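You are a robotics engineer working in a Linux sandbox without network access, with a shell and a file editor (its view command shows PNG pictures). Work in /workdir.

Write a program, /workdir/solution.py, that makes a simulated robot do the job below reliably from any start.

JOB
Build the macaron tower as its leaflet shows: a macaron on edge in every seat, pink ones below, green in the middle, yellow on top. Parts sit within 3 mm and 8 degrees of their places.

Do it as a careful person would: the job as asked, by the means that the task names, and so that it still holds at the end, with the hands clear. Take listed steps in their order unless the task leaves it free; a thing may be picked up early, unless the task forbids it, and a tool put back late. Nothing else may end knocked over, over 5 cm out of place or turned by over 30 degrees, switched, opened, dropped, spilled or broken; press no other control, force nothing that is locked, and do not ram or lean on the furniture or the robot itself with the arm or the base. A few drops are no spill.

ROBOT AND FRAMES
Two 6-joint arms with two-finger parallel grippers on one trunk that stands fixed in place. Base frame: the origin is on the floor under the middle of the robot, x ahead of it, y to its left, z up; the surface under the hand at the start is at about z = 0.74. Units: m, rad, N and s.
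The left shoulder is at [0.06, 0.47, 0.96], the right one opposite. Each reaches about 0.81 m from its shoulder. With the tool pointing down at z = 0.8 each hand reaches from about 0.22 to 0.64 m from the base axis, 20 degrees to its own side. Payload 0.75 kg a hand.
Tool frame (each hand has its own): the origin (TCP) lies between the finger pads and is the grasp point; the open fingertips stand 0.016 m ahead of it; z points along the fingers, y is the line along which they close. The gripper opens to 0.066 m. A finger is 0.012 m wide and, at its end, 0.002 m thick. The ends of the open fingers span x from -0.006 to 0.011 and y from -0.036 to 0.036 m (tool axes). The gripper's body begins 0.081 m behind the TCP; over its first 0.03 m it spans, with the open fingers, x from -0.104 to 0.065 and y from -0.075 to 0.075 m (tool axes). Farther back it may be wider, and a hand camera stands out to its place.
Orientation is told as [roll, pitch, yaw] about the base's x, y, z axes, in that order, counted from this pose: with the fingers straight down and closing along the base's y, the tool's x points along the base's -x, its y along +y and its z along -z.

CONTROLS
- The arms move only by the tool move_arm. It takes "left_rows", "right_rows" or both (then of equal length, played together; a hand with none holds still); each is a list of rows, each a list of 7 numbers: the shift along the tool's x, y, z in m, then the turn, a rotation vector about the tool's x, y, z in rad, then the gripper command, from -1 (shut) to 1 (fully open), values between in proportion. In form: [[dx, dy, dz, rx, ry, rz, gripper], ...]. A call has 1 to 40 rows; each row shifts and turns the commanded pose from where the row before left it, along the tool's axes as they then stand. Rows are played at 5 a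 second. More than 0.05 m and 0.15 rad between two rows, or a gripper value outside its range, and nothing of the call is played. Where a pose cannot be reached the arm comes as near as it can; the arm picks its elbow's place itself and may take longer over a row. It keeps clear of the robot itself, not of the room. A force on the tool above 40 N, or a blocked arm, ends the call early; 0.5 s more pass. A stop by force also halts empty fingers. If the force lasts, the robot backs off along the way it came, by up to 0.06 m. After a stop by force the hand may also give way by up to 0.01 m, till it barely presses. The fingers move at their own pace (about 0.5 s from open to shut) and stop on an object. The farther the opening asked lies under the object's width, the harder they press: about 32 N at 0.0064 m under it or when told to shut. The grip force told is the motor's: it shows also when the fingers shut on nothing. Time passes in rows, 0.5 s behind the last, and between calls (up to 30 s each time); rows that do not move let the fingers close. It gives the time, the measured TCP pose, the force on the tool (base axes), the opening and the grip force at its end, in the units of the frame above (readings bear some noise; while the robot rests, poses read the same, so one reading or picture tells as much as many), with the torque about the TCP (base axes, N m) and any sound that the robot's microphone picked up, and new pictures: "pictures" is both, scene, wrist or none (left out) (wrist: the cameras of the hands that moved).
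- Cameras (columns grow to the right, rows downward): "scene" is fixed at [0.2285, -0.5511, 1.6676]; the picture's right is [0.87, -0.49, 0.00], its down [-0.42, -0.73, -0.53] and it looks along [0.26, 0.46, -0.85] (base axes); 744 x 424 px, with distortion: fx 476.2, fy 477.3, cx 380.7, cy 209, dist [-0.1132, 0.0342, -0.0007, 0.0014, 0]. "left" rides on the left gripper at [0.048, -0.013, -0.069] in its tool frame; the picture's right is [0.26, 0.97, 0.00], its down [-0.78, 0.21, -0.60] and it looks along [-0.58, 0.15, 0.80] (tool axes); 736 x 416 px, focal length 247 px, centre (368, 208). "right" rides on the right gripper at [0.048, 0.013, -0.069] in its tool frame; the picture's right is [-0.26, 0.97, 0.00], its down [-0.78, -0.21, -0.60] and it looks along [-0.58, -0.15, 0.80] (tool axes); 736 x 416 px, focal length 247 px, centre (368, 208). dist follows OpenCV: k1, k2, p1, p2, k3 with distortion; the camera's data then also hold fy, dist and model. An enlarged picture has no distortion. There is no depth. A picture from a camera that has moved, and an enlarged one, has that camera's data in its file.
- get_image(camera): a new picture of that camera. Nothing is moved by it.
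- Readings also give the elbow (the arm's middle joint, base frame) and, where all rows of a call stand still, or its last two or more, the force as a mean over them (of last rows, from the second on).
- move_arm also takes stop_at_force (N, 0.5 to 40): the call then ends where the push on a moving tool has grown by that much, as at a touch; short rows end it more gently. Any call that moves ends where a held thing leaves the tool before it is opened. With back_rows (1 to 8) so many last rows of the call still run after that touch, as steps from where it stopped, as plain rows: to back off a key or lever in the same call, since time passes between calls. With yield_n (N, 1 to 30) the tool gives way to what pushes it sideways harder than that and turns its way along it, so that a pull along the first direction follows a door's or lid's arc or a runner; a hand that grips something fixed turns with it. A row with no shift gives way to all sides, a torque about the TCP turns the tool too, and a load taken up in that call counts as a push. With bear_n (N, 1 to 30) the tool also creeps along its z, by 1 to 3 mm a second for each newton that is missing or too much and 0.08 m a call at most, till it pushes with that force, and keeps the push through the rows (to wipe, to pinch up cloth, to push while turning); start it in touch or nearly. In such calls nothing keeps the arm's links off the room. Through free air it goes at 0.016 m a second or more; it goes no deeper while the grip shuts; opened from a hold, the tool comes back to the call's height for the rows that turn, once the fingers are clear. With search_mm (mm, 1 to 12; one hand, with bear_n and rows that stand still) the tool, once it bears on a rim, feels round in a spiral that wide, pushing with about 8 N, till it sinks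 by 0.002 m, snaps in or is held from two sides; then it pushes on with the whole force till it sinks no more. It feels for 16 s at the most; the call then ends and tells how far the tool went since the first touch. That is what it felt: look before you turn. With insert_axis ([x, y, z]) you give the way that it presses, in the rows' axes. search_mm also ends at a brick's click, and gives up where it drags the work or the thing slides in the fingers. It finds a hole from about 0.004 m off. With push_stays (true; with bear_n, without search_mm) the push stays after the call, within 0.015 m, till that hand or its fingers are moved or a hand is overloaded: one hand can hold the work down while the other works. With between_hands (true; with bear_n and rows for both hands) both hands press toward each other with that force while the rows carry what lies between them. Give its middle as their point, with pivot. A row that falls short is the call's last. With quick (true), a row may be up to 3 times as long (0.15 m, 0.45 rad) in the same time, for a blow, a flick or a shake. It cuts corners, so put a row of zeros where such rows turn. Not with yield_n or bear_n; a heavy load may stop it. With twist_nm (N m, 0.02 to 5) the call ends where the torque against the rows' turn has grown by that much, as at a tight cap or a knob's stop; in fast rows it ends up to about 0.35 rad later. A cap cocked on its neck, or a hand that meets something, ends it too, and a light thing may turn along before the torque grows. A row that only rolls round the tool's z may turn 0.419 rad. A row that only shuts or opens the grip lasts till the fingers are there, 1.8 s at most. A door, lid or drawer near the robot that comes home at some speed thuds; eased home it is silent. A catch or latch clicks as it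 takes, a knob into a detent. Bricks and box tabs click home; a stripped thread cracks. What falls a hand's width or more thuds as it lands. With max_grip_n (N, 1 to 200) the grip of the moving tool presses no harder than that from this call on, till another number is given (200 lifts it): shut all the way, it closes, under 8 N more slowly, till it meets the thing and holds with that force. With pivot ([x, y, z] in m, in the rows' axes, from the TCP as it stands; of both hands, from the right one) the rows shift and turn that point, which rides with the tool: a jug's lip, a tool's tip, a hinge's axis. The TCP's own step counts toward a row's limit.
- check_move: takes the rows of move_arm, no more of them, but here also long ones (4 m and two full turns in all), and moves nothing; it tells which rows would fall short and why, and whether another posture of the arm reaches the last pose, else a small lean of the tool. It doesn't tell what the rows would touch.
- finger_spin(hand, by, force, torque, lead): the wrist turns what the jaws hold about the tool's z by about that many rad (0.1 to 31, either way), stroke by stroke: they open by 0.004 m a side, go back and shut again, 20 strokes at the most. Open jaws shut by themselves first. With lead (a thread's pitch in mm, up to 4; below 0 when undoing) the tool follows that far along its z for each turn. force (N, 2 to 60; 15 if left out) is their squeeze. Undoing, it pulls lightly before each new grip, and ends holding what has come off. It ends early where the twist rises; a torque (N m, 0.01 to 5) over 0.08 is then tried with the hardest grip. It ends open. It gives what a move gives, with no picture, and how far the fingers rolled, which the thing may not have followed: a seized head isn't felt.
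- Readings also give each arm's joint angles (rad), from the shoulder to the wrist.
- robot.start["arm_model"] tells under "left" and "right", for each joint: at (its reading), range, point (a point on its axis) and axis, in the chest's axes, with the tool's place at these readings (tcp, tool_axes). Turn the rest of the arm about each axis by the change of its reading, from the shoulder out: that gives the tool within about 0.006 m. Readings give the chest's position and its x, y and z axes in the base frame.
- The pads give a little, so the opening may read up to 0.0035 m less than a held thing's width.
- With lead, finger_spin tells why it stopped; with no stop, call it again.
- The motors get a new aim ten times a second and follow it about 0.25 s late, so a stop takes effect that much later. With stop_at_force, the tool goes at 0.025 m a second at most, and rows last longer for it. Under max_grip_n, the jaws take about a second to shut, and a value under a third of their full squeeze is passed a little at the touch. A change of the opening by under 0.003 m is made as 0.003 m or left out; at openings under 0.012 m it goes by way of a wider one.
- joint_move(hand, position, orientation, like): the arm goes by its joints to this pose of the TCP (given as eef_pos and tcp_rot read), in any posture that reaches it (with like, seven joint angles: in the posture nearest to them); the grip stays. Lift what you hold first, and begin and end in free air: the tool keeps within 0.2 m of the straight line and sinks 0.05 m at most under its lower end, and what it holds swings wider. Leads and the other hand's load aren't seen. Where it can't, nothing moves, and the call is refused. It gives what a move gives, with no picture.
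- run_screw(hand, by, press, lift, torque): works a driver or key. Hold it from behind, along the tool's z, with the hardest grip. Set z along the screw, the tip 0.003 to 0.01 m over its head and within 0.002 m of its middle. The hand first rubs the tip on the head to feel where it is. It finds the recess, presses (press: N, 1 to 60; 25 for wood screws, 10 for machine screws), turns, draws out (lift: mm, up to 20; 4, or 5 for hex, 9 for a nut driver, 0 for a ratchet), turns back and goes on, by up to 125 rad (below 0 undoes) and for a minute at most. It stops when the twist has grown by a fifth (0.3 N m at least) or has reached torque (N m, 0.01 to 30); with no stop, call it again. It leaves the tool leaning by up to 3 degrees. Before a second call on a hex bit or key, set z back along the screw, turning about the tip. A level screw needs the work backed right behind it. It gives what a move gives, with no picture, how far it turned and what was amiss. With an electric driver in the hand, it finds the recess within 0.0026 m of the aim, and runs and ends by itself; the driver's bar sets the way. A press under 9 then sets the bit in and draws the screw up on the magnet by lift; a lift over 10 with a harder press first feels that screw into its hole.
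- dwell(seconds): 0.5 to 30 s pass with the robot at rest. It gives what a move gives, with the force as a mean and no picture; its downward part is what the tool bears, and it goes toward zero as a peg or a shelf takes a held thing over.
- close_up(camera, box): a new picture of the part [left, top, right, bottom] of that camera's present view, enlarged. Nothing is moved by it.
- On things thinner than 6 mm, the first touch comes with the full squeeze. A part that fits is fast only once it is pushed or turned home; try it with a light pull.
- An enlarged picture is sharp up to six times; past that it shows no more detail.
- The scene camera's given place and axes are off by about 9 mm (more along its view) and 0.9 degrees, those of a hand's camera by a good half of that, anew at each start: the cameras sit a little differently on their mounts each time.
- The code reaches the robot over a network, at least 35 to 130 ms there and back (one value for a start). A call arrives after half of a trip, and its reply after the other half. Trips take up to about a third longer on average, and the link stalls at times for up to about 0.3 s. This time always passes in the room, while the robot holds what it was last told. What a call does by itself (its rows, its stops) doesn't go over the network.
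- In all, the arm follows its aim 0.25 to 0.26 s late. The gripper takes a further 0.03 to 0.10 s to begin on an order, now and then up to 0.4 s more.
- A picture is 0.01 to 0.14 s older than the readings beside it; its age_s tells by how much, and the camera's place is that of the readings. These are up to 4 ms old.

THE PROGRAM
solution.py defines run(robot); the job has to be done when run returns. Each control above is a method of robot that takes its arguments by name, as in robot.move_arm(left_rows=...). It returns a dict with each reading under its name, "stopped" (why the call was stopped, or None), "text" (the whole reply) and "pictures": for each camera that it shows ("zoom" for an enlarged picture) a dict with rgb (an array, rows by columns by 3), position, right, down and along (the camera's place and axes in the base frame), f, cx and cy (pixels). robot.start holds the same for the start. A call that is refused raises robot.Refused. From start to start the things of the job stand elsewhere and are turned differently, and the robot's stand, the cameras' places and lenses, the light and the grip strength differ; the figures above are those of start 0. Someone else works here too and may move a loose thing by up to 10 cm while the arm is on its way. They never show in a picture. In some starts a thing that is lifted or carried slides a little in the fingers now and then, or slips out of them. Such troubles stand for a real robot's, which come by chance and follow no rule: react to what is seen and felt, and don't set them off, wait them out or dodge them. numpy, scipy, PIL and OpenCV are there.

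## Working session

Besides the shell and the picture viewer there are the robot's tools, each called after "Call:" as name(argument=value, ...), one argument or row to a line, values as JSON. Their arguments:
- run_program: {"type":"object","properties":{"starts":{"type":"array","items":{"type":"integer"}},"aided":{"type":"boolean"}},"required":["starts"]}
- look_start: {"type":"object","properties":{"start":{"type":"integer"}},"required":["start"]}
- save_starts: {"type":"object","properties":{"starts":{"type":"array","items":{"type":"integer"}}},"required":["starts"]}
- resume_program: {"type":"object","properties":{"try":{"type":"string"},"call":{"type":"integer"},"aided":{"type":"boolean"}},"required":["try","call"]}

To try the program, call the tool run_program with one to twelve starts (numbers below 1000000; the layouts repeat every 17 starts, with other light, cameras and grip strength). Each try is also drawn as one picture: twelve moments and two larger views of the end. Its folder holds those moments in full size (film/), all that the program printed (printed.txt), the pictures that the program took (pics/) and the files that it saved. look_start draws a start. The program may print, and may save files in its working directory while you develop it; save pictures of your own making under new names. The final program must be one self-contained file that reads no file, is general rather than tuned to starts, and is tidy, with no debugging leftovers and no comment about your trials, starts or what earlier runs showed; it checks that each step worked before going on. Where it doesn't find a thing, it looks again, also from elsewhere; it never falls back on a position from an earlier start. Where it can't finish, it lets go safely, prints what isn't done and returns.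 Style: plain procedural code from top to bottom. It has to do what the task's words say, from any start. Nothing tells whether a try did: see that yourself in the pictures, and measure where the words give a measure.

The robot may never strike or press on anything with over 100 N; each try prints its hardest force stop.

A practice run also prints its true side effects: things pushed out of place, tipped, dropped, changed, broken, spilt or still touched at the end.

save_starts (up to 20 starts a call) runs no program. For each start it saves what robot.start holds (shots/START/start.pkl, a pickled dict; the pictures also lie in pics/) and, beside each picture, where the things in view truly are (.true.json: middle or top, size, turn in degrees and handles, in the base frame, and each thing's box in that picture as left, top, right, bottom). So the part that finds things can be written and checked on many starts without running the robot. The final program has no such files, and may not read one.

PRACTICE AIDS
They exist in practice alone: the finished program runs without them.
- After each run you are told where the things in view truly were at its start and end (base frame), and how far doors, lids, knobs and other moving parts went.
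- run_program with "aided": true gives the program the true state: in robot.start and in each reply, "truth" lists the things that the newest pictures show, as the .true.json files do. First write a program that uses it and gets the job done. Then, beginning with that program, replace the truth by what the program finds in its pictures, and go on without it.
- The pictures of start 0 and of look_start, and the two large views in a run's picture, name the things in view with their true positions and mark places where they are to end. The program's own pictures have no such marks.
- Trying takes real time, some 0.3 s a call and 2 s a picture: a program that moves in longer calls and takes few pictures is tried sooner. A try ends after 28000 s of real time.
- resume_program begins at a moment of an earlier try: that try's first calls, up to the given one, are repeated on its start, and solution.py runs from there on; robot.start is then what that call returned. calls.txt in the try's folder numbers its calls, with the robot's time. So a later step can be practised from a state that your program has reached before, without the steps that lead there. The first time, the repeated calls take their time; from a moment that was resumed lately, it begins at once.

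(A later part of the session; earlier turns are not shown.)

Call:
run_program(
  starts=[56,57,58,59,60,61,62,63,64,65,66,67],
  aided=false,
)

```text
start 56: the program ran to its end; ended at 1353 s after 848 calls; force stops 0; side effects: none; picture: runs/040_start56/film.png
truly, at the start (base frame, m): tower base middle [0.422, 0.065, 0.78], turned 63.0 degrees; middle tier middle [0.758, 0.362, 0.774], turned -45.0 degrees; top tier middle [0.661, -0.202, 0.779], turned 88.0 degrees; macaron middle [0.493, 0.401, 0.768], turned 176.0 degrees; macaron middle [0.486, 0.297, 0.768], turned 176.0 degrees; macaron middle [0.535, 0.346, 0.768], turned 176.0 degrees; macaron middle [0.585, 0.395, 0.768], turned 176.0 degrees; macaron middle [0.581, 0.343, 0.768], turned 176.0 degrees; macaron middle [0.464, -0.233, 0.768], turned 175.0 degrees; macaron middle [0.514, -0.185, 0.768], turned 175.0 degrees; macaron middle [0.505, -0.288, 0.768], turned 175.0 degrees; macaron middle [0.551, -0.292, 0.768], turned 175.0 degrees; macaron middle [0.489, 0.349, 0.768], turned 176.0 degrees; macaron middle [0.532, 0.294, 0.768], turned 176.0 degrees; macaron middle [0.578, 0.291, 0.768], turned 176.0 degrees; macaron middle [0.468, -0.181, 0.768], turned 175.0 degrees
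truly, at the end (base frame, m): tower base middle [0.355, 0.017, 0.78], turned 61.0 degrees; middle tier middle [0.356, 0.017, 0.842], turned -59.0 degrees; top tier middle [0.356, 0.016, 0.903], turned 61.0 degrees; macaron middle [0.404, 0.077, 0.778], turned 51.0 degrees; macaron middle [0.354, 0.094, 0.778], turned 91.0 degrees; macaron middle [0.305, 0.076, 0.778], turned 131.0 degrees; macaron middle [0.278, 0.03, 0.779], turned -176.0 degrees; macaron middle [0.431, 0.031, 0.779], turned 35.0 degrees; macaron middle [0.329, -0.056, 0.778], turned -109.0 degrees; macaron middle [0.288, -0.023, 0.778], turned -149.0 degrees; macaron middle [0.382, -0.056, 0.778], turned -69.0 degrees; macaron middle [0.424, -0.022, 0.779], turned -31.0 degrees; macaron middle [0.381, 0.064, 0.834], turned 61.0 degrees; macaron middle [0.328, 0.062, 0.835], turned 92.0 degrees; macaron middle [0.409, 0.018, 0.835], turned -50.0 degrees; macaron middle [0.33, -0.03, 0.835], turned -60.0 degrees
The tower is built.

start 57: the program ran to its end; ended at 1327 s after 798 calls; force stops 0; side effects: none; picture: runs/040_start57/film.png
truly, at the start (base frame, m): tower base middle [0.556, -0.035, 0.78], turned 112.0 degrees; middle tier middle [0.775, 0.236, 0.774], turned -98.0 degrees; top tier middle [0.684, -0.322, 0.779], turned 69.0 degrees; macaron middle [0.454, 0.29, 0.768], turned 180.0 degrees; macaron middle [0.454, 0.186, 0.768], turned 180.0 degrees; macaron middle [0.5, 0.238, 0.768], turned 180.0 degrees; macaron middle [0.546, 0.29, 0.768], turned 180.0 degrees; macaron middle [0.546, 0.238, 0.768], turned 180.0 degrees; macaron middle [0.407, -0.287, 0.768], turned 158.0 degrees; macaron middle [0.469, -0.256, 0.768], turned 158.0 degrees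; macaron middle [0.43, -0.352, 0.768], turned 158.0 degrees; macaron middle [0.473, -0.369, 0.768], turned 158.0 degrees; macaron middle [0.454, 0.238, 0.768], turned 180.0 degrees; macaron middle [0.5, 0.186, 0.768], turned 180.0 degrees; macaron middle [0.546, 0.186, 0.768], turned 180.0 degrees; macaron middle [0.426, -0.239, 0.768], turned 158.0 degrees
truly, at the end (base frame, m): tower base middle [0.345, -0.005, 0.78], turned 111.0 degrees; middle tier middle [0.345, -0.005, 0.842], turned -130.0 degrees; top tier middle [0.344, -0.005, 0.903], turned 110.0 degrees; macaron middle [0.383, 0.063, 0.779], turned 70.0 degrees; macaron middle [0.33, 0.072, 0.779], turned 101.0 degrees; macaron middle [0.285, 0.044, 0.778], turned 146.0 degrees; macaron middle [0.267, -0.006, 0.778], turned -179.0 degrees; macaron middle [0.417, 0.022, 0.778], turned 23.0 degrees; macaron middle [0.332, -0.082, 0.779], turned -85.0 degrees; macaron middle [0.286, -0.055, 0.778], turned -138.0 degrees; macaron middle [0.384, -0.072, 0.779], turned -69.0 degrees; macaron middle [0.418, -0.031, 0.778], turned -26.0 degrees; macaron middle [0.326, 0.045, 0.834], turned 110.0 degrees; macaron middle [0.379, 0.036, 0.835], turned 13.0 degrees; macaron middle [0.292, 0.004, 0.835], turned -131.0 degrees; macaron middle [0.31, -0.047, 0.834], turned -130.0 degrees
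The tower is built.

start 58: the program ran to its end; ended at 1004 s after 526 calls; force stops 0; side effects: none; picture: runs/040_start58/film.png
truly, at the start (base frame, m): tower base middle [0.414, -0.11, 0.78], turned 168.0 degrees; middle tier middle [0.699, 0.169, 0.774], turned -66.0 degrees; top tier middle [0.68, -0.373, 0.779], turned 78.0 degrees; macaron middle [0.462, 0.228, 0.768], turned 179.0 degrees; macaron middle [0.46, 0.124, 0.768], turned 179.0 degrees; macaron middle [0.507, 0.175, 0.768], turned 179.0 degrees; macaron middle [0.554, 0.226, 0.768], turned 179.0 degrees; macaron middle [0.553, 0.174, 0.768], turned 179.0 degrees; macaron middle [0.397, -0.346, 0.768], turned -176.0 degrees; macaron middle [0.439, -0.29, 0.768], turned -176.0 degrees; macaron middle [0.447, -0.394, 0.768], turned -176.0 degrees; macaron middle [0.493, -0.391, 0.768], turned -176.0 degrees; macaron middle [0.461, 0.176, 0.768], turned 179.0 degrees; macaron middle [0.506, 0.123, 0.768], turned 179.0 degrees; macaron middle [0.552, 0.122, 0.768], turned 179.0 degrees; macaron middle [0.394, -0.294, 0.768], turned -176.0 degrees
truly, at the end (base frame, m): tower base middle [0.337, -0.009, 0.78], turned 170.0 degrees; middle tier middle [0.699, 0.169, 0.774], turned -66.0 degrees; top tier middle [0.68, -0.373, 0.779], turned 78.0 degrees; macaron middle [0.298, 0.058, 0.779], turned 106.0 degrees; macaron middle [0.35, 0.067, 0.778], turned 80.0 degrees; macaron middle [0.397, -0.06, 0.779], turned -79.0 degrees; macaron middle [0.35, -0.086, 0.778], turned -80.0 degrees; macaron middle [0.298, -0.076, 0.778], turned -121.0 degrees; macaron middle [0.447, -0.398, 0.769], turned 86.0 degrees; macaron middle [0.493, -0.391, 0.768], turned 141.0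 degrees; macaron middle [0.394, -0.294, 0.768], turned 140.0 degrees; macaron middle [0.443, -0.342, 0.768], turned 141.0 degrees; macaron middle [0.489, -0.339, 0.768], turned 141.0 degrees; macaron middle [0.508, 0.227, 0.768], turned 175.0 degrees; macaron middle [0.401, -0.397, 0.768], turned 141.0 degrees; macaron middle [0.485, -0.287, 0.768], turned 140.0 degrees
Not done: the pink macarons, the middle tier, the green macarons, the top tier, the yellow macarons.

start 59: the program ran to its end; ended at 1136 s after 715 calls; force stops 0; side effects: none; picture: runs/040_start59/film.png
truly, at the start (base frame, m): tower base middle [0.371, -0.058, 0.78], turned -94.0 degrees; middle tier middle [0.707, 0.233, 0.774], turned -84.0 degrees; top tier middle [0.613, -0.268, 0.779], turned -127.0 degrees; macaron middle [0.401, 0.29, 0.768], turned 162.0 degrees; macaron middle [0.369, 0.191, 0.768], turned 162.0 degrees; macaron middle [0.429, 0.226, 0.768], turned 162.0 degrees; macaron middle [0.489, 0.262, 0.768], turned 162.0 degrees; macaron middle [0.473, 0.212, 0.768], turned 162.0 degrees; macaron middle [0.36, -0.333, 0.768], turned -149.0 degrees; macaron middle [0.373, -0.264, 0.768], turned -149.0 degrees; macaron middle [0.426, -0.354, 0.768], turned -149.0 degrees; macaron middle [0.466, -0.331, 0.768], turned -149.0 degrees; macaron middle [0.385, 0.24, 0.768], turned 162.0 degrees; macaron middle [0.413, 0.177, 0.768], turned 162.0 degrees; macaron middle [0.457, 0.163, 0.768], turned 162.0 degrees; macaron middle [0.334, -0.288, 0.768], turned -149.0 degrees
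truly, at the end (base frame, m): tower base middle [0.349, -0.012, 0.78], turned -93.0 degrees; middle tier middle [0.35, -0.012, 0.842], turned 146.0 degrees; top tier middle [0.35, -0.012, 0.903], turned 147.0 degrees; macaron middle [0.392, 0.053, 0.779], turned 87.0 degrees; macaron middle [0.34, 0.065, 0.778], turned 95.0 degrees; macaron middle [0.293, 0.041, 0.778], turned 137.0 degrees; macaron middle [0.272, -0.007, 0.778], turned 177.0 degrees; macaron middle [0.423, 0.01, 0.779], turned -7.0 degrees; macaron middle [0.331, -0.087, 0.779], turned -116.0 degrees; macaron middle [0.287, -0.058, 0.779], turned -125.0 degrees; macaron middle [0.384, -0.082, 0.779], turned -36.0 degrees; macaron middle [0.421, -0.043, 0.779], turned -23.0 degrees; macaron middle [0.353, 0.041, 0.835], turned 39.0 degrees; macaron middle [0.305, 0.017, 0.834], turned 146.0 degrees; macaron middle [0.398, 0.012, 0.835], turned -28.0 degrees; macaron middle [0.302, -0.036, 0.835], turned -118.0 degrees
The tower is built.

start 60: the program ran to its end; ended at 1234 s after 780 calls; force stops 0; side effects: none; picture: runs/040_start60/film.png
truly, at the start (base frame, m): tower base middle [0.606, 0.098, 0.78], turned 168.0 degrees; middle tier middle [0.758, 0.41, 0.774], turned -95.0 degrees; top tier middle [0.663, -0.217, 0.779], turned -7.0 degrees; macaron middle [0.483, 0.384, 0.768], turned -178.0 degrees; macaron middle [0.486, 0.28, 0.768], turned -178.0 degrees; macaron middle [0.53, 0.334, 0.768], turned -178.0 degrees; macaron middle [0.575, 0.387, 0.768], turned -178.0 degrees; macaron middle [0.576, 0.335, 0.768], turned -178.0 degrees; macaron middle [0.38, -0.138, 0.768], turned 176.0 degrees; macaron middle [0.43, -0.09, 0.768], turned 176.0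 degrees; macaron middle [0.422, -0.194, 0.768], turned 176.0 degrees; macaron middle [0.468, -0.197, 0.768], turned 176.0 degrees; macaron middle [0.484, 0.332, 0.768], turned -178.0 degrees; macaron middle [0.532, 0.282, 0.768], turned -178.0 degrees; macaron middle [0.578, 0.283, 0.768], turned -178.0 degrees; macaron middle [0.384, -0.086, 0.768], turned 176.0 degrees
truly, at the end (base frame, m): tower base middle [0.348, 0.066, 0.78], turned 165.0 degrees; middle tier middle [0.349, 0.067, 0.842], turned -75.0 degrees; top tier middle [0.349, 0.067, 0.903], turned 45.0 degrees; macaron middle [0.315, 0.137, 0.778], turned 115.0 degrees; macaron middle [0.368, 0.141, 0.779], turned 54.0 degrees; macaron middle [0.412, 0.111, 0.778], turned 35.0 degrees; macaron middle [0.278, 0.099, 0.778], turned 153.0 degrees; macaron middle [0.304, 0.003, 0.778], turned -125.0 degrees; macaron middle [0.273, 0.046, 0.779], turned 150.0 degrees; macaron middle [0.335, 0.118, 0.835], turned 159.0 degrees; macaron middle [0.387, 0.104, 0.834], turned 43.0 degrees; macaron middle [0.296, 0.081, 0.835], turned 128.0 degrees; macaron middle [0.311, 0.029, 0.834], turned 149.0 degrees; macaron middle [0.357, 0.098, 0.89], turned 75.0 degrees; macaron middle [0.371, 0.045, 0.89], turned 14.0 degrees; macaron middle [0.318, 0.059, 0.891], turned 140.0 degrees
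The tower is built.

start 61: the program ran to its end; ended at 1255 s after 778 calls; force stops 0; side effects: none; picture: runs/040_start61/film.png
truly, at the start (base frame, m): tower base middle [0.477, 0.12, 0.78], turned 102.0 degrees; middle tier middle [0.794, 0.4, 0.774], turned 94.0 degrees; top tier middle [0.653, -0.143, 0.779], turned -88.0 degrees; macaron middle [0.399, 0.398, 0.768], turned -159.0 degrees; macaron middle [0.436, 0.301, 0.768], turned -159.0 degrees; macaron middle [0.46, 0.366, 0.768], turned -159.0 degrees; macaron middle [0.484, 0.431, 0.768], turned -159.0 degrees; macaron middle [0.503, 0.383, 0.768], turned -159.0 degrees; macaron middle [0.415, -0.164, 0.768], turned -171.0 degrees; macaron middle [0.453, -0.106, 0.768], turned -171.0 degrees; macaron middle [0.468, -0.209, 0.768], turned -171.0 degrees; macaron middle [0.514, -0.202, 0.768], turned -172.0 degrees; macaron middle [0.418, 0.349, 0.768], turned -159.0 degrees; macaron middle [0.479, 0.317, 0.768], turned -159.0 degrees; macaron middle [0.522, 0.334, 0.768], turned -159.0 degrees; macaron middle [0.407, -0.113, 0.768], turned -171.0 degrees
truly, at the end (base frame, m): tower base middle [0.347, 0.044, 0.78], turned 99.0 degrees; middle tier middle [0.347, 0.044, 0.842], turned -21.0 degrees; top tier middle [0.347, 0.045, 0.903], turned -21.0 degrees; macaron middle [0.298, 0.104, 0.778], turned 129.0 degrees; macaron middle [0.348, 0.121, 0.778], turned 85.0 degrees; macaron middle [0.398, 0.102, 0.778], turned 57.0 degrees; macaron middle [0.271, 0.058, 0.778], turned 169.0 degrees; macaron middle [0.372, -0.03, 0.778], turned -71.0 degrees; macaron middle [0.279, 0.006, 0.779], turned -138.0 degrees; macaron middle [0.319, -0.029, 0.778], turned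 -111.0 degrees; macaron middle [0.413, 0.004, 0.779], turned -10.0 degrees; macaron middle [0.339, 0.097, 0.834], turned 99.0 degrees; macaron middle [0.389, 0.078, 0.835], turned -10.0 degrees; macaron middle [0.297, 0.063, 0.835], turned 110.0 degrees; macaron middle [0.356, -0.009, 0.835], turned -56.0 degrees; macaron middle [0.305, 0.011, 0.835], turned -178.0 degrees
The tower is built.

start 62: the program ran to its end; ended at 1396 s after 887 calls; force stops 0; side effects: none; picture: runs/040_start62/film.png
truly, at the start (base frame, m): tower base middle [0.505, 0.0, 0.78], turned 168.0 degrees; middle tier middle [0.746, 0.31, 0.774], turned -175.0 degrees; top tier middle [0.691, -0.218, 0.779], turned -93.0 degrees; macaron middle [0.455, 0.325, 0.768], turned -179.0 degrees; macaron middle [0.456, 0.221, 0.768], turned -179.0 degrees; macaron middle [0.502, 0.273, 0.768], turned -179.0 degrees; macaron middle [0.547, 0.326, 0.768], turned -179.0 degrees; macaron middle [0.548, 0.274, 0.768], turned -179.0 degrees; macaron middle [0.488, -0.264, 0.768], turned -175.0 degrees; macaron middle [0.529, -0.209, 0.768], turned -175.0 degrees; macaron middle [0.539, -0.312, 0.768], turned -175.0 degrees; macaron middle [0.585, -0.308, 0.768], turned -175.0 degrees; macaron middle [0.456, 0.273, 0.768], turned -179.0 degrees; macaron middle [0.502, 0.221, 0.768], turned -179.0 degrees; macaron middle [0.548, 0.222, 0.768], turned -179.0 degrees; macaron middle [0.484, -0.213, 0.768], turned -175.0 degrees
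truly, at the end (base frame, m): tower base middle [0.339, 0.005, 0.78], turned 165.0 degrees; middle tier middle [0.339, 0.005, 0.842], turned 45.0 degrees; top tier middle [0.339, 0.006, 0.903], turned -75.0 degrees; macaron middle [0.306, 0.076, 0.778], turned 115.0 degrees; macaron middle [0.359, 0.08, 0.779], turned 75.0 degrees; macaron middle [0.402, 0.049, 0.778], turned 35.0 degrees; macaron middle [0.416, -0.002, 0.779], turned -23.0 degrees; macaron middle [0.269, 0.038, 0.779], turned -172.0 degrees; macaron middle [0.345, -0.072, 0.778], turned -85.0 degrees; macaron middle [0.393, -0.05, 0.779], turned -72.0 degrees; macaron middle [0.294, -0.058, 0.779], turned -87.0 degrees; macaron middle [0.264, -0.014, 0.778], turned -165.0 degrees; macaron middle [0.325, 0.057, 0.834], turned 167.0 degrees; macaron middle [0.377, 0.043, 0.834], turned 45.0 degrees; macaron middle [0.288, 0.02, 0.835], turned -146.0 degrees; macaron middle [0.353, -0.046, 0.835], turned -124.0 degrees
The tower is built.

start 63: the program ran to its end; ended at 1182 s after 745 calls; force stops 0; side effects: none; picture: runs/040_start63/film.png
truly, at the start (base frame, m): tower base middle [0.42, 0.065, 0.78], turned 20.0 degrees; middle tier middle [0.689, 0.325, 0.774], turned 126.0 degrees; top tier middle [0.618, -0.205, 0.779], turned -117.0 degrees; macaron middle [0.383, 0.378, 0.768], turned -180.0 degrees; macaron middle [0.383, 0.274, 0.768], turned -180.0 degrees; macaron middle [0.429, 0.326, 0.768], turned 180.0 degrees; macaron middle [0.475, 0.378, 0.768], turned -180.0 degrees; macaron middle [0.475, 0.326, 0.768], turned -180.0 degrees; macaron middle [0.404, -0.196, 0.768], turned 178.0 degrees; macaron middle [0.452, -0.146, 0.768], turned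 178.0 degrees; macaron middle [0.447, -0.25, 0.768], turned 178.0 degrees; macaron middle [0.493, -0.252, 0.768], turned 178.0 degrees; macaron middle [0.383, 0.326, 0.768], turned -180.0 degrees; macaron middle [0.429, 0.274, 0.768], turned 180.0 degrees; macaron middle [0.475, 0.274, 0.768], turned -180.0 degrees; macaron middle [0.406, -0.144, 0.768], turned 178.0 degrees
truly, at the end (base frame, m): tower base middle [0.336, 0.015, 0.78], turned 22.0 degrees; middle tier middle [0.337, 0.015, 0.842], turned 22.0 degrees; top tier middle [0.337, 0.015, 0.903], turned -98.0 degrees; macaron middle [0.284, 0.072, 0.778], turned 137.0 degrees; macaron middle [0.333, 0.092, 0.778], turned 92.0 degrees; macaron middle [0.384, 0.076, 0.778], turned 46.0 degrees; macaron middle [0.258, 0.026, 0.779], turned 164.0 degrees; macaron middle [0.412, 0.03, 0.779], turned -24.0 degrees; macaron middle [0.365, -0.057, 0.778], turned -68.0 degrees; macaron middle [0.27, -0.026, 0.778], turned -142.0 degrees; macaron middle [0.312, -0.059, 0.778], turned -108.0 degrees; macaron middle [0.404, -0.022, 0.778], turned -28.0 degrees; macaron middle [0.344, 0.068, 0.834], turned 77.0 degrees; macaron middle [0.295, 0.048, 0.834], turned 142.0 degrees; macaron middle [0.386, 0.035, 0.835], turned -37.0 degrees; macaron middle [0.287, -0.005, 0.835], turned 144.0 degrees
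The tower is built.

start 64: the program ran to its end; ended at 1358 s after 841 calls; force stops 0; side effects: none; picture: runs/040_start64/film.png
truly, at the start (base frame, m): tower base middle [0.569, 0.046, 0.78], turned 4.0 degrees; middle tier middle [0.695, 0.317, 0.774], turned -88.0 degrees; top tier middle [0.678, -0.155, 0.779], turned -93.0 degrees; macaron middle [0.446, 0.376, 0.768], turned 171.0 degrees; macaron middle [0.429, 0.273, 0.768], turned 171.0 degrees; macaron middle [0.483, 0.317, 0.768], turned 171.0 degrees; macaron middle [0.537, 0.361, 0.768], turned 171.0 degrees; macaron middle [0.528, 0.31, 0.768], turned 171.0 degrees; macaron middle [0.482, -0.215, 0.768], turned -179.0 degrees; macaron middle [0.527, -0.162, 0.768], turned -179.0 degrees; macaron middle [0.53, -0.266, 0.768], turned -179.0 degrees; macaron middle [0.576, -0.265, 0.768], turned -179.0 degrees; macaron middle [0.438, 0.325, 0.768], turned 171.0 degrees; macaron middle [0.475, 0.266, 0.768], turned 171.0 degrees; macaron middle [0.52, 0.259, 0.768], turned 171.0 degrees; macaron middle [0.481, -0.163, 0.768], turned -179.0 degrees
truly, at the end (base frame, m): tower base middle [0.351, 0.01, 0.78], turned 10.0 degrees; middle tier middle [0.351, 0.01, 0.842], turned -110.0 degrees; top tier middle [0.351, 0.009, 0.903], turned -110.0 degrees; macaron middle [0.312, 0.077, 0.779], turned 122.0 degrees; macaron middle [0.365, 0.086, 0.779], turned 86.0 degrees; macaron middle [0.411, 0.059, 0.779], turned 51.0 degrees; macaron middle [0.428, 0.009, 0.778], turned -3.0 degrees; macaron middle [0.278, 0.037, 0.779], turned -153.0 degrees; macaron middle [0.364, -0.067, 0.778], turned -80.0 degrees; macaron middle [0.41, -0.041, 0.778], turned -35.0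 degrees; macaron middle [0.312, -0.057, 0.778], turned -120.0 degrees; macaron middle [0.278, -0.016, 0.778], turned -152.0 degrees; macaron middle [0.37, 0.06, 0.834], turned 70.0 degrees; macaron middle [0.317, 0.051, 0.834], turned 130.0 degrees; macaron middle [0.405, 0.019, 0.835], turned -37.0 degrees; macaron middle [0.332, -0.041, 0.834], turned -110.0 degrees
The tower is built.

start 65: the program ran to its end; ended at 1315 s after 855 calls; force stops 0; side effects: none; picture: runs/040_start65/film.png
truly, at the start (base frame, m): tower base middle [0.513, 0.128, 0.78], turned -105.0 degrees; middle tier middle [0.727, 0.387, 0.774], turned 101.0 degrees; top tier middle [0.613, -0.158, 0.779], turned 1.0 degrees; macaron middle [0.444, 0.44, 0.768], turned 172.0 degrees; macaron middle [0.43, 0.337, 0.768], turned 172.0 degrees; macaron middle [0.482, 0.382, 0.768], turned 172.0 degrees; macaron middle [0.535, 0.428, 0.768], turned 172.0 degrees; macaron middle [0.528, 0.376, 0.768], turned 172.0 degrees; macaron middle [0.413, -0.134, 0.768], turned -173.0 degrees; macaron middle [0.452, -0.076, 0.768], turned -173.0 degrees; macaron middle [0.465, -0.18, 0.768], turned -173.0 degrees; macaron middle [0.51, -0.174, 0.768], turned -173.0 degrees; macaron middle [0.437, 0.388, 0.768], turned 172.0 degrees; macaron middle [0.475, 0.331, 0.768], turned 172.0 degrees; macaron middle [0.521, 0.325, 0.768], turned 172.0 degrees; macaron middle [0.406, -0.082, 0.768], turned -173.0 degrees
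truly, at the end (base frame, m): tower base middle [0.341, 0.076, 0.78], turned -107.0 degrees; middle tier middle [0.341, 0.076, 0.842], turned -107.0 degrees; top tier middle [0.341, 0.076, 0.903], turned 13.0 degrees; macaron middle [0.299, 0.141, 0.778], turned 119.0 degrees; macaron middle [0.35, 0.153, 0.778], turned 77.0 degrees; macaron middle [0.398, 0.129, 0.779], turned 52.0 degrees; macaron middle [0.266, 0.099, 0.779], turned 128.0 degrees; macaron middle [0.359, 0.0, 0.779], turned -18.0 degrees; macaron middle [0.403, 0.029, 0.779], turned -18.0 degrees; macaron middle [0.306, 0.006, 0.779], turned -87.0 degrees; macaron middle [0.27, 0.045, 0.779], turned 156.0 degrees; macaron middle [0.357, 0.127, 0.835], turned 124.0 degrees; macaron middle [0.304, 0.115, 0.835], turned 150.0 degrees; macaron middle [0.393, 0.088, 0.834], turned -50.0 degrees; macaron middle [0.325, 0.025, 0.834], turned -107.0 degrees; macaron middle [0.289, 0.064, 0.835], turned 127.0 degrees
The tower is built.

start 66: the program ran to its end; ended at 1220 s after 760 calls; force stops 0; side effects: none; picture: runs/040_start66/film.png
truly, at the start (base frame, m): tower base middle [0.498, 0.001, 0.78], turned -79.0 degrees; middle tier middle [0.625, 0.284, 0.774], turned 35.0 degrees; top tier middle [0.637, -0.263, 0.779], turned 15.0 degrees; macaron middle [0.384, 0.335, 0.768], turned 158.0 degrees; macaron middle [0.346, 0.239, 0.768], turned 158.0 degrees; macaron middle [0.408, 0.27, 0.768], turned 158.0 degrees; macaron middle [0.47, 0.301, 0.768], turned 158.0 degrees; macaron middle [0.45, 0.253, 0.768], turned 158.0 degrees; macaron middle [0.424, -0.24, 0.768], turned 169.0 degrees; macaron middle [0.479, -0.198, 0.768], turned 169.0 degrees; macaron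 middle [0.459, -0.3, 0.768], turned 169.0 degrees; macaron middle [0.504, -0.309, 0.768], turned 169.0 degrees; macaron middle [0.365, 0.287, 0.768], turned 158.0 degrees; macaron middle [0.388, 0.222, 0.768], turned 158.0 degrees; macaron middle [0.431, 0.204, 0.768], turned 158.0 degrees; macaron middle [0.434, -0.189, 0.768], turned 169.0 degrees
truly, at the end (base frame, m): tower base middle [0.344, 0.005, 0.78], turned -83.0 degrees; middle tier middle [0.345, 0.004, 0.842], turned 37.0 degrees; top tier middle [0.344, 0.005, 0.903], turned 37.0 degrees; macaron middle [0.321, 0.079, 0.778], turned 112.0 degrees; macaron middle [0.374, 0.077, 0.779], turned 88.0 degrees; macaron middle [0.413, 0.041, 0.778], turned 27.0 degrees; macaron middle [0.42, -0.012, 0.778], turned -75.0 degrees; macaron middle [0.279, 0.047, 0.779], turned 158.0 degrees; macaron middle [0.341, -0.073, 0.778], turned -93.0 degrees; macaron middle [0.391, -0.057, 0.778], turned -53.0 degrees; macaron middle [0.292, -0.052, 0.778], turned -137.0 degrees; macaron middle [0.267, -0.005, 0.779], turned -173.0 degrees; macaron middle [0.338, 0.057, 0.835], turned 146.0 degrees; macaron middle [0.387, 0.036, 0.834], turned 37.0 degrees; macaron middle [0.295, 0.025, 0.834], turned 151.0 degrees; macaron middle [0.351, -0.049, 0.834], turned -83.0 degrees
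The tower is built.

start 67: the program ran to its end; ended at 1245 s after 789 calls; force stops 0; side effects: none; picture: runs/040_start67/film.png
truly, at the start (base frame, m): tower base middle [0.57, 0.062, 0.78], turned -16.0 degrees; middle tier middle [0.687, 0.359, 0.774], turned 126.0 degrees; top tier middle [0.624, -0.223, 0.779], turned -109.0 degrees; macaron middle [0.396, 0.384, 0.768], turned 160.0 degrees; macaron middle [0.361, 0.286, 0.768], turned 161.0 degrees; macaron middle [0.422, 0.319, 0.768], turned 161.0 degrees; macaron middle [0.482, 0.353, 0.768], turned 160.0 degrees; macaron middle [0.465, 0.304, 0.768], turned 160.0 degrees; macaron middle [0.409, -0.231, 0.768], turned -179.0 degrees; macaron middle [0.455, -0.178, 0.768], turned -179.0 degrees; macaron middle [0.456, -0.282, 0.768], turned -179.0 degrees; macaron middle [0.502, -0.282, 0.768], turned -179.0 degrees; macaron middle [0.378, 0.335, 0.768], turned 160.0 degrees; macaron middle [0.404, 0.27, 0.768], turned 161.0 degrees; macaron middle [0.448, 0.255, 0.768], turned 160.0 degrees; macaron middle [0.409, -0.179, 0.768], turned -179.0 degrees
truly, at the end (base frame, m): tower base middle [0.346, 0.016, 0.78], turned -5.0 degrees; middle tier middle [0.346, 0.016, 0.842], turned 115.0 degrees; top tier middle [0.346, 0.016, 0.903], turned -125.0 degrees; macaron middle [0.378, 0.087, 0.779], turned 82.0 degrees; macaron middle [0.325, 0.091, 0.778], turned 110.0 degrees; macaron middle [0.282, 0.06, 0.778], turned 146.0 degrees; macaron middle [0.269, 0.009, 0.778], turned -175.0 degrees; macaron middle [0.416, 0.049, 0.778], turned 25.0 degrees; macaron middle [0.339, -0.061, 0.779], turned -103.0 degrees; macaron middle [0.291, -0.039, 0.778], turned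 -135.0 degrees; macaron middle [0.391, -0.048, 0.779], turned -39.0 degrees; macaron middle [0.421, -0.003, 0.778], turned -15.0 degrees; macaron middle [0.323, 0.065, 0.835], turned 128.0 degrees; macaron middle [0.377, 0.06, 0.835], turned 36.0 degrees; macaron middle [0.293, 0.021, 0.835], turned 156.0 degrees; macaron middle [0.316, -0.028, 0.834], turned -125.0 degrees
The tower is built.
```

View /workdir/runs/040_start58/film.png

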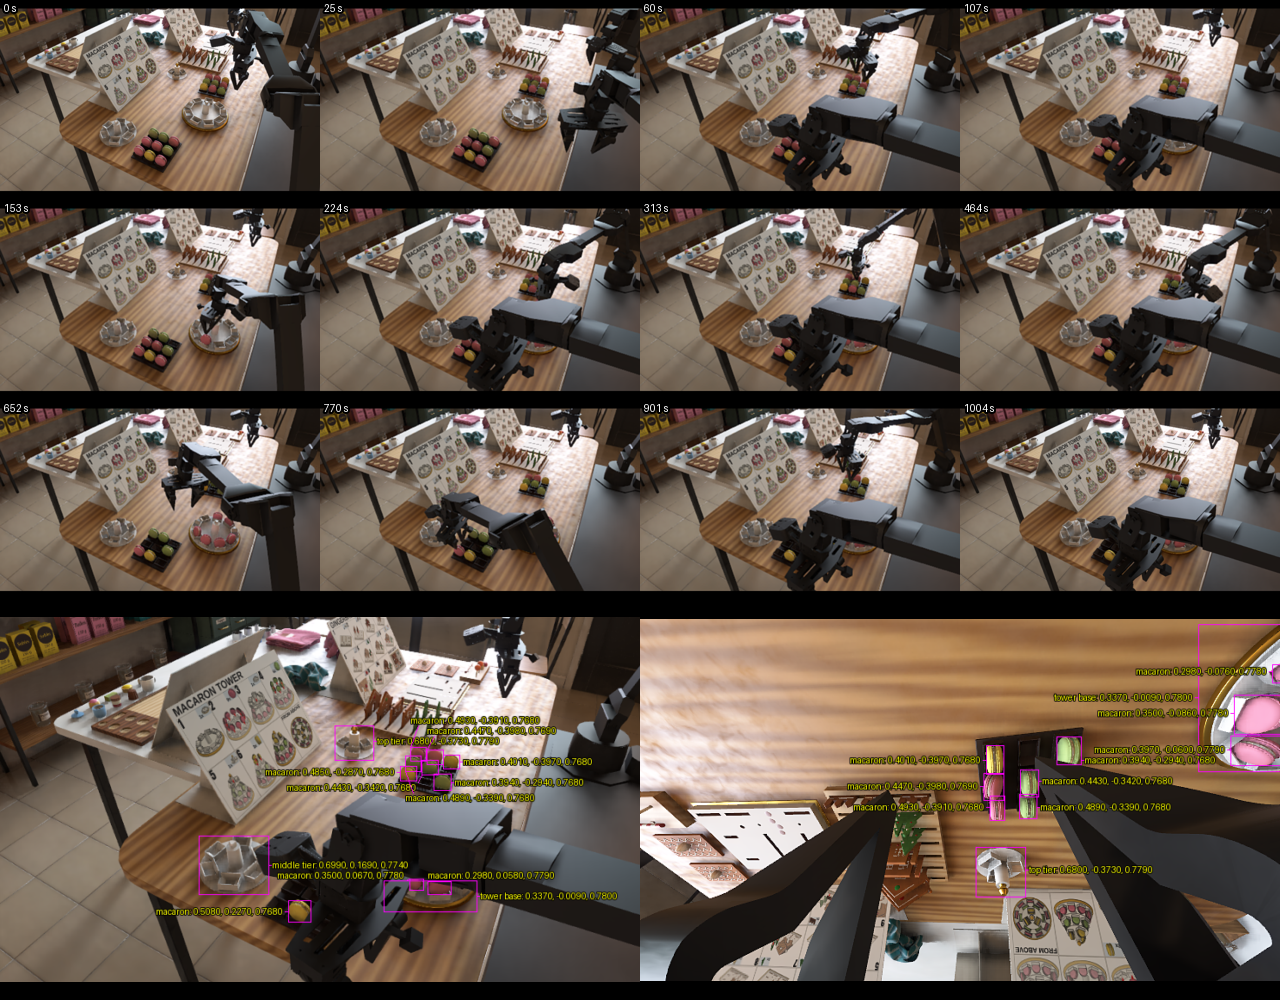

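```bash
cd /workdir; ls runs/040_start58; ls runs/040_start58/pics | wc -l; ls runs/040_start58/pics | tail -30; grep -v "move_arm$\|get_image$\|close_up$" runs/040_start58/calls.txt | head -20; cat runs/040_start58/printed.txt; du -sh runs
```

```text
calls.txt
film
film.png
pics
printed.txt
solution.py
452
556_zoom.json
556_zoom.png
558_right.json
558_right.png
560_right.json
560_right.png
561_zoom.json
561_zoom.png
563_right.json
563_right.png
564_zoom.json
564_zoom.png
565_zoom.json
565_zoom.png
566_zoom.json
566_zoom.png
567_zoom.json
567_zoom.png
569_right.json
569_right.png
570_zoom.json
570_zoom.png
571_zoom.json
571_zoom.png
572_zoom.json
572_zoom.png
573_zoom.json
573_zoom.png
576_right.json
576_right.png
4 3.0 s joint_move
7 8.6 s joint_move
191 320.8 s joint_move
Not done: the pink macarons, the middle tier, the green macarons, the top tier, the yellow macarons.
2.9G	runs
```

```bash
cd /workdir; sed -n 165,260p runs/040_start58/calls.txt | tr '\n' ';'; echo; ls runs/040_start58/pics | grep png | tr '\n' ' '; cat dev/mont.py
```

```text
165 281.3 s move_arm;166 282.7 s move_arm;167 284.1 s move_arm;168 285.2 s move_arm;169 286.4 s move_arm;170 286.5 s get_image;171 294.9 s move_arm;172 296.2 s move_arm;173 299.2 s move_arm;174 299.2 s get_image;175 301.5 s move_arm;176 301.6 s get_image;177 303.1 s move_arm;178 304.1 s move_arm;179 305.1 s move_arm;180 306.1 s move_arm;181 307.1 s move_arm;182 308.0 s move_arm;183 308.1 s get_image;184 309.8 s move_arm;185 311.0 s move_arm;186 313.2 s move_arm;187 314.4 s move_arm;188 315.6 s move_arm;189 318.4 s move_arm;190 320.0 s move_arm;191 320.8 s joint_move;192 323.0 s move_arm;193 324.6 s move_arm;194 324.6 s get_image;195 325.6 s close_up;196 331.1 s move_arm;197 331.2 s get_image;198 331.6 s close_up;199 364.6 s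 move_arm;200 364.7 s get_image;201 365.6 s close_up;202 368.5 s close_up;203 371.3 s close_up;204 373.6 s close_up;205 377.6 s move_arm;206 377.7 s get_image;207 378.5 s close_up;208 381.0 s close_up;209 383.2 s close_up;210 388.9 s move_arm;211 388.9 s get_image;212 389.6 s close_up;213 392.5 s close_up;214 395.2 s close_up;215 400.6 s move_arm;216 400.7 s get_image;217 401.1 s close_up;218 409.6 s move_arm;219 412.6 s move_arm;220 412.7 s get_image;221 413.2 s close_up;222 417.2 s move_arm;223 418.6 s move_arm;224 418.7 s get_image;225 419.4 s close_up;226 422.1 s close_up;227 427.6 s move_arm;228 427.8 s get_image;229 428.3 s close_up;230 437.1 s move_arm;231 440.1 s move_arm;232 440.1 s get_image;233 440.6 s close_up;234 443.4 s move_arm;235 443.4 s get_image;236 443.5 s close_up;237 446.2 s move_arm;238 447.2 s move_arm;239 448.1 s move_arm;240 449.1 s move_arm;241 449.2 s get_image;242 449.3 s close_up;243 451.7 s move_arm;244 452.9 s move_arm;245 455.0 s move_arm;246 456.2 s move_arm;247 457.4 s move_arm;248 464.0 s move_arm;249 464.1 s get_image;250 466.6 s move_arm;251 466.6 s get_image;252 468.4 s move_arm;253 469.3 s move_arm;254 470.3 s move_arm;255 471.3 s move_arm;256 471.4 s get_image;257 473.3 s move_arm;258 474.5 s move_arm;259 475.7 s move_arm;260 476.9 s move_arm;
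000_left.png 000_right.png 000_scene.png 001_left.png 002_right.png 011_scene.png 012_zoom.png 014_scene.png 015_zoom.png 017_scene.png 018_zoom.png 019_scene.png 020_zoom.png 021_scene.png 022_zoom.png 026_left.png 030_right.png 033_right.png 037_right.png 039_right.png 047_right.png 061_right.png 066_left.png 069_left.png 077_left.png 086_left.png 088_left.png 091_left.png 098_left.png 102_left.png 105_left.png 110_left.png 118_left.png 120_left.png 124_left.png 130_left.png 135_right.png 137_right.png 143_right.png 151_right.png 153_right.png 156_right.png 163_right.png 168_left.png 170_left.png 177_left.png 185_left.png 187_left.png 192_left.png 199_left.png 204_right.png 206_right.png 213_right.png 225_right.png 226_zoom.png 229_right.png 230_zoom.png 233_right.png 234_zoom.png 235_zoom.png 236_zoom.png 237_zoom.png 239_right.png 240_zoom.png 241_zoom.png 242_zoom.png 245_right.png 246_zoom.png 247_zoom.png 248_zoom.png 250_right.png 251_zoom.png 255_right.png 256_zoom.png 259_right.png 260_zoom.png 261_zoom.png 263_right.png 264_zoom.png 268_right.png 269_zoom.png 271_right.png 272_zoom.png 277_right.png 278_zoom.png 286_right.png 288_right.png 293_right.png 299_right.png 304_left.png 306_left.png 313_left.png 320_left.png 323_left.png 328_left.png 334_left.png 338_right.png 342_right.png 344_right.png 345_zoom.png 346_zoom.png 347_zoom.png 348_zoom.png 350_right.png 351_zoom.png 352_zoom.png 353_zoom.png 354_zoom.png 357_right.png 358_zoom.png 359_zoom.png 360_zoom.png 361_zoom.png 363_right.png 365_right.png 367_right.png 369_right.png 370_zoom.png 371_zoom.png 374_right.png 375_zoom.png 376_zoom.png 377_zoom.png 378_zoom.png 380_right.png 381_zoom.png 383_right.png 384_zoom.png 385_zoom.png 386_zoom.png 390_left.png 391_zoom.png 393_zoom.png 394_zoom.png 395_zoom.png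 397_left.png 399_left.png 400_zoom.png 401_zoom.png 402_zoom.png 403_zoom.png 405_left.png 406_zoom.png 410_left.png 411_zoom.png 414_left.png 415_zoom.png 416_zoom.png 417_zoom.png 418_zoom.png 420_left.png 421_zoom.png 422_zoom.png 423_zoom.png 424_zoom.png 427_left.png 428_zoom.png 429_zoom.png 430_zoom.png 432_left.png 433_zoom.png 435_left.png 436_zoom.png 439_left.png 440_zoom.png 442_left.png 443_zoom.png 451_left.png 452_zoom.png 459_left.png 460_zoom.png 465_left.png 466_zoom.png 471_left.png 472_zoom.png 475_left.png 476_zoom.png 483_left.png 486_left.png 491_left.png 497_left.png 500_left.png 503_left.png 505_left.png 507_left.png 509_left.png 510_zoom.png 511_zoom.png 513_zoom.png 514_zoom.png 516_left.png 517_zoom.png 519_left.png 520_zoom.png 521_zoom.png 522_zoom.png 523_zoom.png 525_left.png 527_left.png 531_right.png 532_zoom.png 533_zoom.png 536_left.png 539_right.png 542_left.png 545_right.png 546_zoom.png 549_left.png 553_right.png 554_zoom.png 555_zoom.png 556_zoom.png 558_right.png 560_right.png 561_zoom.png 563_right.png 564_zoom.png 565_zoom.png 566_zoom.png 567_zoom.png 569_right.png 570_zoom.png 571_zoom.png 572_zoom.png 573_zoom.png 576_right.png import sys,cv2,numpy as np
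def mont(files,out,cols=2,scale=1.0):
    ims=[cv2.imread(f) if isinstance(f,str) else f for f in files]
    h=max(i.shape[0] for i in ims); w=max(i.shape[1] for i in ims)
    rows=(len(ims)+cols-1)//cols
    M=np.zeros((rows*h,cols*w,3),np.uint8)
    for k,i in enumerate(ims):
        M[k//cols*h:k//cols*h+i.shape[0],k%cols*w:k%cols*w+i.shape[1]]=i
    if scale!=1: M=cv2.resize(M,None,fx=scale,fy=scale,interpolation=cv2.INTER_AREA if scale<1 else cv2.INTER_CUBIC)
    cv2.imwrite(out,M)
if __name__=='__main__':
    mont(sys.argv[4:],sys.argv[1],int(sys.argv[2]),float(sys.argv[3]))
```

```bash
cd /workdir/runs/040_start58/pics; python3 /workdir/dev/mont.py /tmp/m.png 3 0.7 213_right.png 225_right.png 226_zoom.png 229_right.png 230_zoom.png 233_right.png 245_right.png 251_zoom.png 256_zoom.png 264_zoom.png 269_zoom.png 278_zoom.png 293_right.png 299_right.png 338_right.png
```

```text
(no output)
```

View /tmp/m.png

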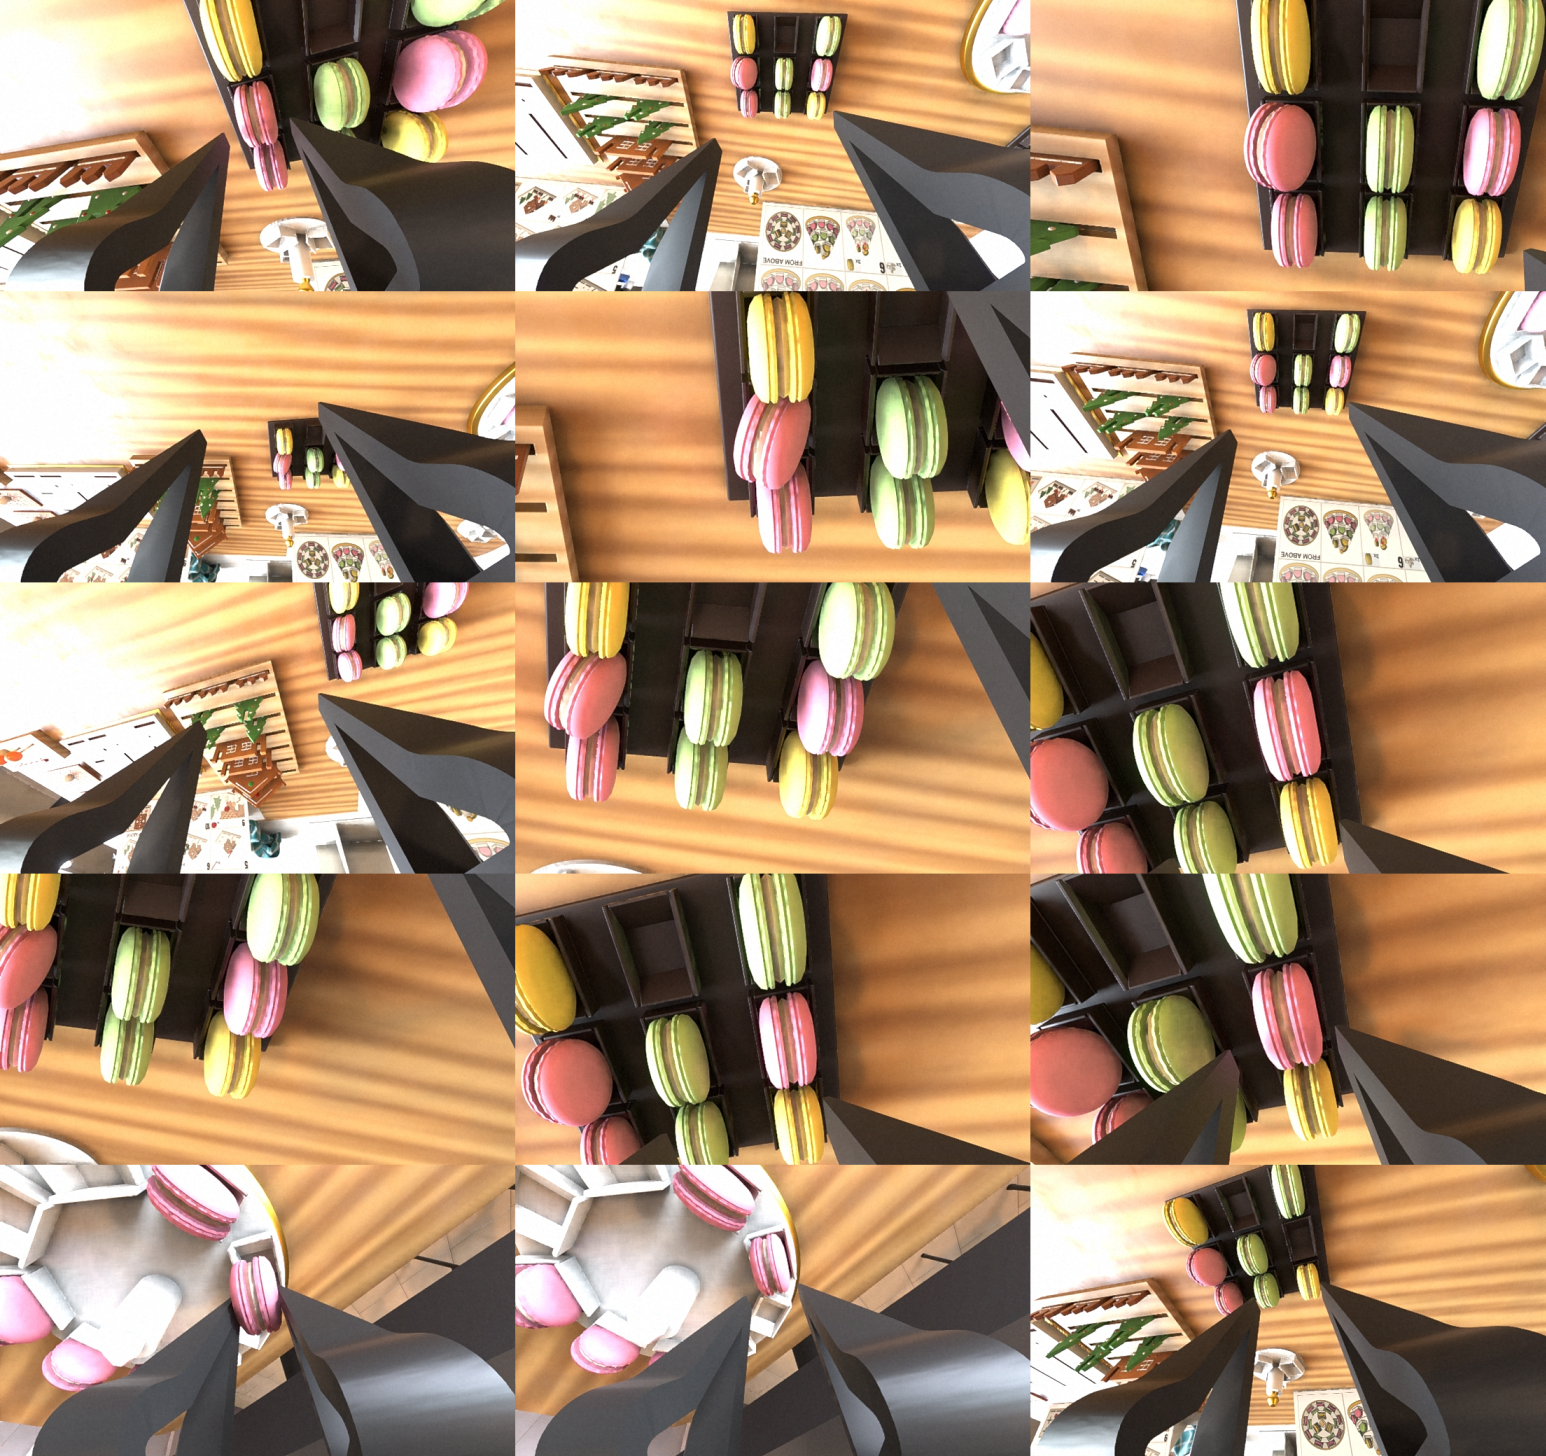

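```bash
cd /workdir; cat dev/ck.py dev/common.py dev/t_stray2.py dev/t_chain2.py; cat runs/040_start58/pics/226_zoom.json | head -40; ls runs/039_start19 | grep ck | tr '\n' ' '
```

```text
from show import *
class U(pickle.Unpickler):
    def persistent_load(s, p):
        p = p.split()
        return None if p[0] == 'robot' else np.zeros((int(p[1]), int(p[2]), 3), np.uint8) if p[0] == 'img' else globals()[p[0]][p[1]]
def cks(run): return {int(f[-8:-4]):U(open(f,'rb')).load() for f in sorted(glob.glob(f'/workdir/runs/{run}*/ck*.pkl'))}
if __name__=='__main__':
  for side in (0,1):
    for run in sys.argv[1:]:
      for n,w in cks(run).items():
        h=w['hands'][side]; j=np.delete(h['reply'][h['side']+'_joint angles'],2)*np.where([1,0,0,1,0,1],-h['sign'],1)
        print(n,h['side'],(h['lag'].T*1e3).round().astype(int).tolist(),'bias',six(h['bias']).round(1),'q-j',((h['q']-j)*1e3).round(1))
import json,pickle,glob,sys,os,time
sys.path.insert(0,'/workdir/dev')
from mont import mont
def _load_src(upto=99):
    return ''.join(open(f).read() for f in sorted(glob.glob('/workdir/src/*.py')) if int(os.path.basename(f)[:2])<=upto)
def trace(*a,**k): pass
exec(compile(_load_src(),'src','exec'),globals())
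np.set_printoptions(precision=3,suppress=True,linewidth=170)
def load(f):
    f=f[:-4] if f.endswith('.png') else f
    p={k:(np.array(v) if isinstance(v,list) else v) for k,v in json.load(open(f+'.json')).items()}
    p['rgb']=cv2.imread(f+'.png')[...,::-1].copy(); return p
def draw(view,things,others=(),k=1.0,img=None,col=(0,0,255)):
    im=cv2.resize(view['rgb'][...,::-1],None,fx=k,fy=k,interpolation=cv2.INTER_CUBIC) if img is None else img
    for i,(form,T) in enumerate(things):
        p=outline(view,form,T,[*others,*things[:i],*things[i+1:]])[:,:3]
        for u in (project(view,apply(T,p))[0]+0.5)*k-0.5: cv2.circle(im,(int(round(u[0])),int(round(u[1]))),1 if k>1.6 else 0,col,-1)
    return im
def six(T): return np.r_[T[:3,3]*1e3,turn_of(T)/DEG]
"""accepted and near-accepted stray candidates against the truth"""
import re,sys,glob,pickle,zlib,numpy as np
for d in sorted(sum((glob.glob(f'/workdir/runs/{r}*') for r in sys.argv[1:]),[])):
  for l in open(d+'/log.txt'):
    if 'STRAY?' not in l: continue
    A=[np.array(a.split(),float) for a in re.findall(r'\[([^\]]*)\]',l)]; w=l.split(); s=float(w[-3])
    if s<0.4: continue
    t=pickle.loads(zlib.decompress(open(f'{d}/{w[-1]}.pkl','rb').read()))['truth'] or []
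    m=[x for x in t if x['name']=='macaron']; best=min(m,key=lambda x:np.linalg.norm(x['centre']-A[0])) if m else None
    print(d[-11:],w[0],w[-1],'%.2f'%s,A[0],'axis z %.2f'%A[1][2],'clear',A[2],'|',best and (round(np.linalg.norm(best['centre']-A[0])*1e3),best['centre'],best['tilt']))
from t_chain import *
run,stage=sys.argv[1],int(sys.argv[2]); w=world_of(run,stage,int(sys.argv[3]))
tier,colour={4:(w['base'],'pink'),6:(w['middle'],'green'),8:(w['top'],'yellow')}[w['step']]
print([ (t['name'],t['pose'][:2,3]) for t in w['things']],[r['filled'] for r in w['racks']])
x,y=map(float,sys.argv[4].split(','))
for k in range(len(tier['seats'])):
    tier['filled']=[colour]*len(tier['seats']); tier['filled'][k]=None; t0=time.time(); keep=[list(r['filled']) for r in w['racks']]
    print(k,(tier['pose']@tier['seats'][k])[:2,3],chain(w,tier,pose((x,y,TABLE+0.0115))@rot_x(90*DEG),colour,4),'%.0fs'%(time.time()-t0),flush=True)
    for r,f in zip(w['racks'],keep): r['filled']=f
{"position": [0.3826, -0.3523, 1.0284], "right": [-0.0568, 0.9984, 0.0025], "down": [0.805, 0.0443, 0.5917], "along": [0.5906, 0.0356, -0.8062], "f": 674.2, "cx": 468.9, "cy": 491.5, "age_s": 0.025}ck0118.pkl ck0122.pkl ck0156.pkl ck0201.pkl ck0243.pkl ck0274.pkl ck0309.pkl ck0340.pkl ck0374.pkl ck0377.pkl ck0429.pkl ck0460.pkl ck0491.pkl ck0526.pkl ck0564.pkl ck0595.pkl ck0633.pkl ck0636.pkl ck0683.pkl ck0690.pkl ck0696.pkl ck0740.pkl ck0780.pkl ck0810.pkl ck0813.pkl ck0814.pkl 
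```

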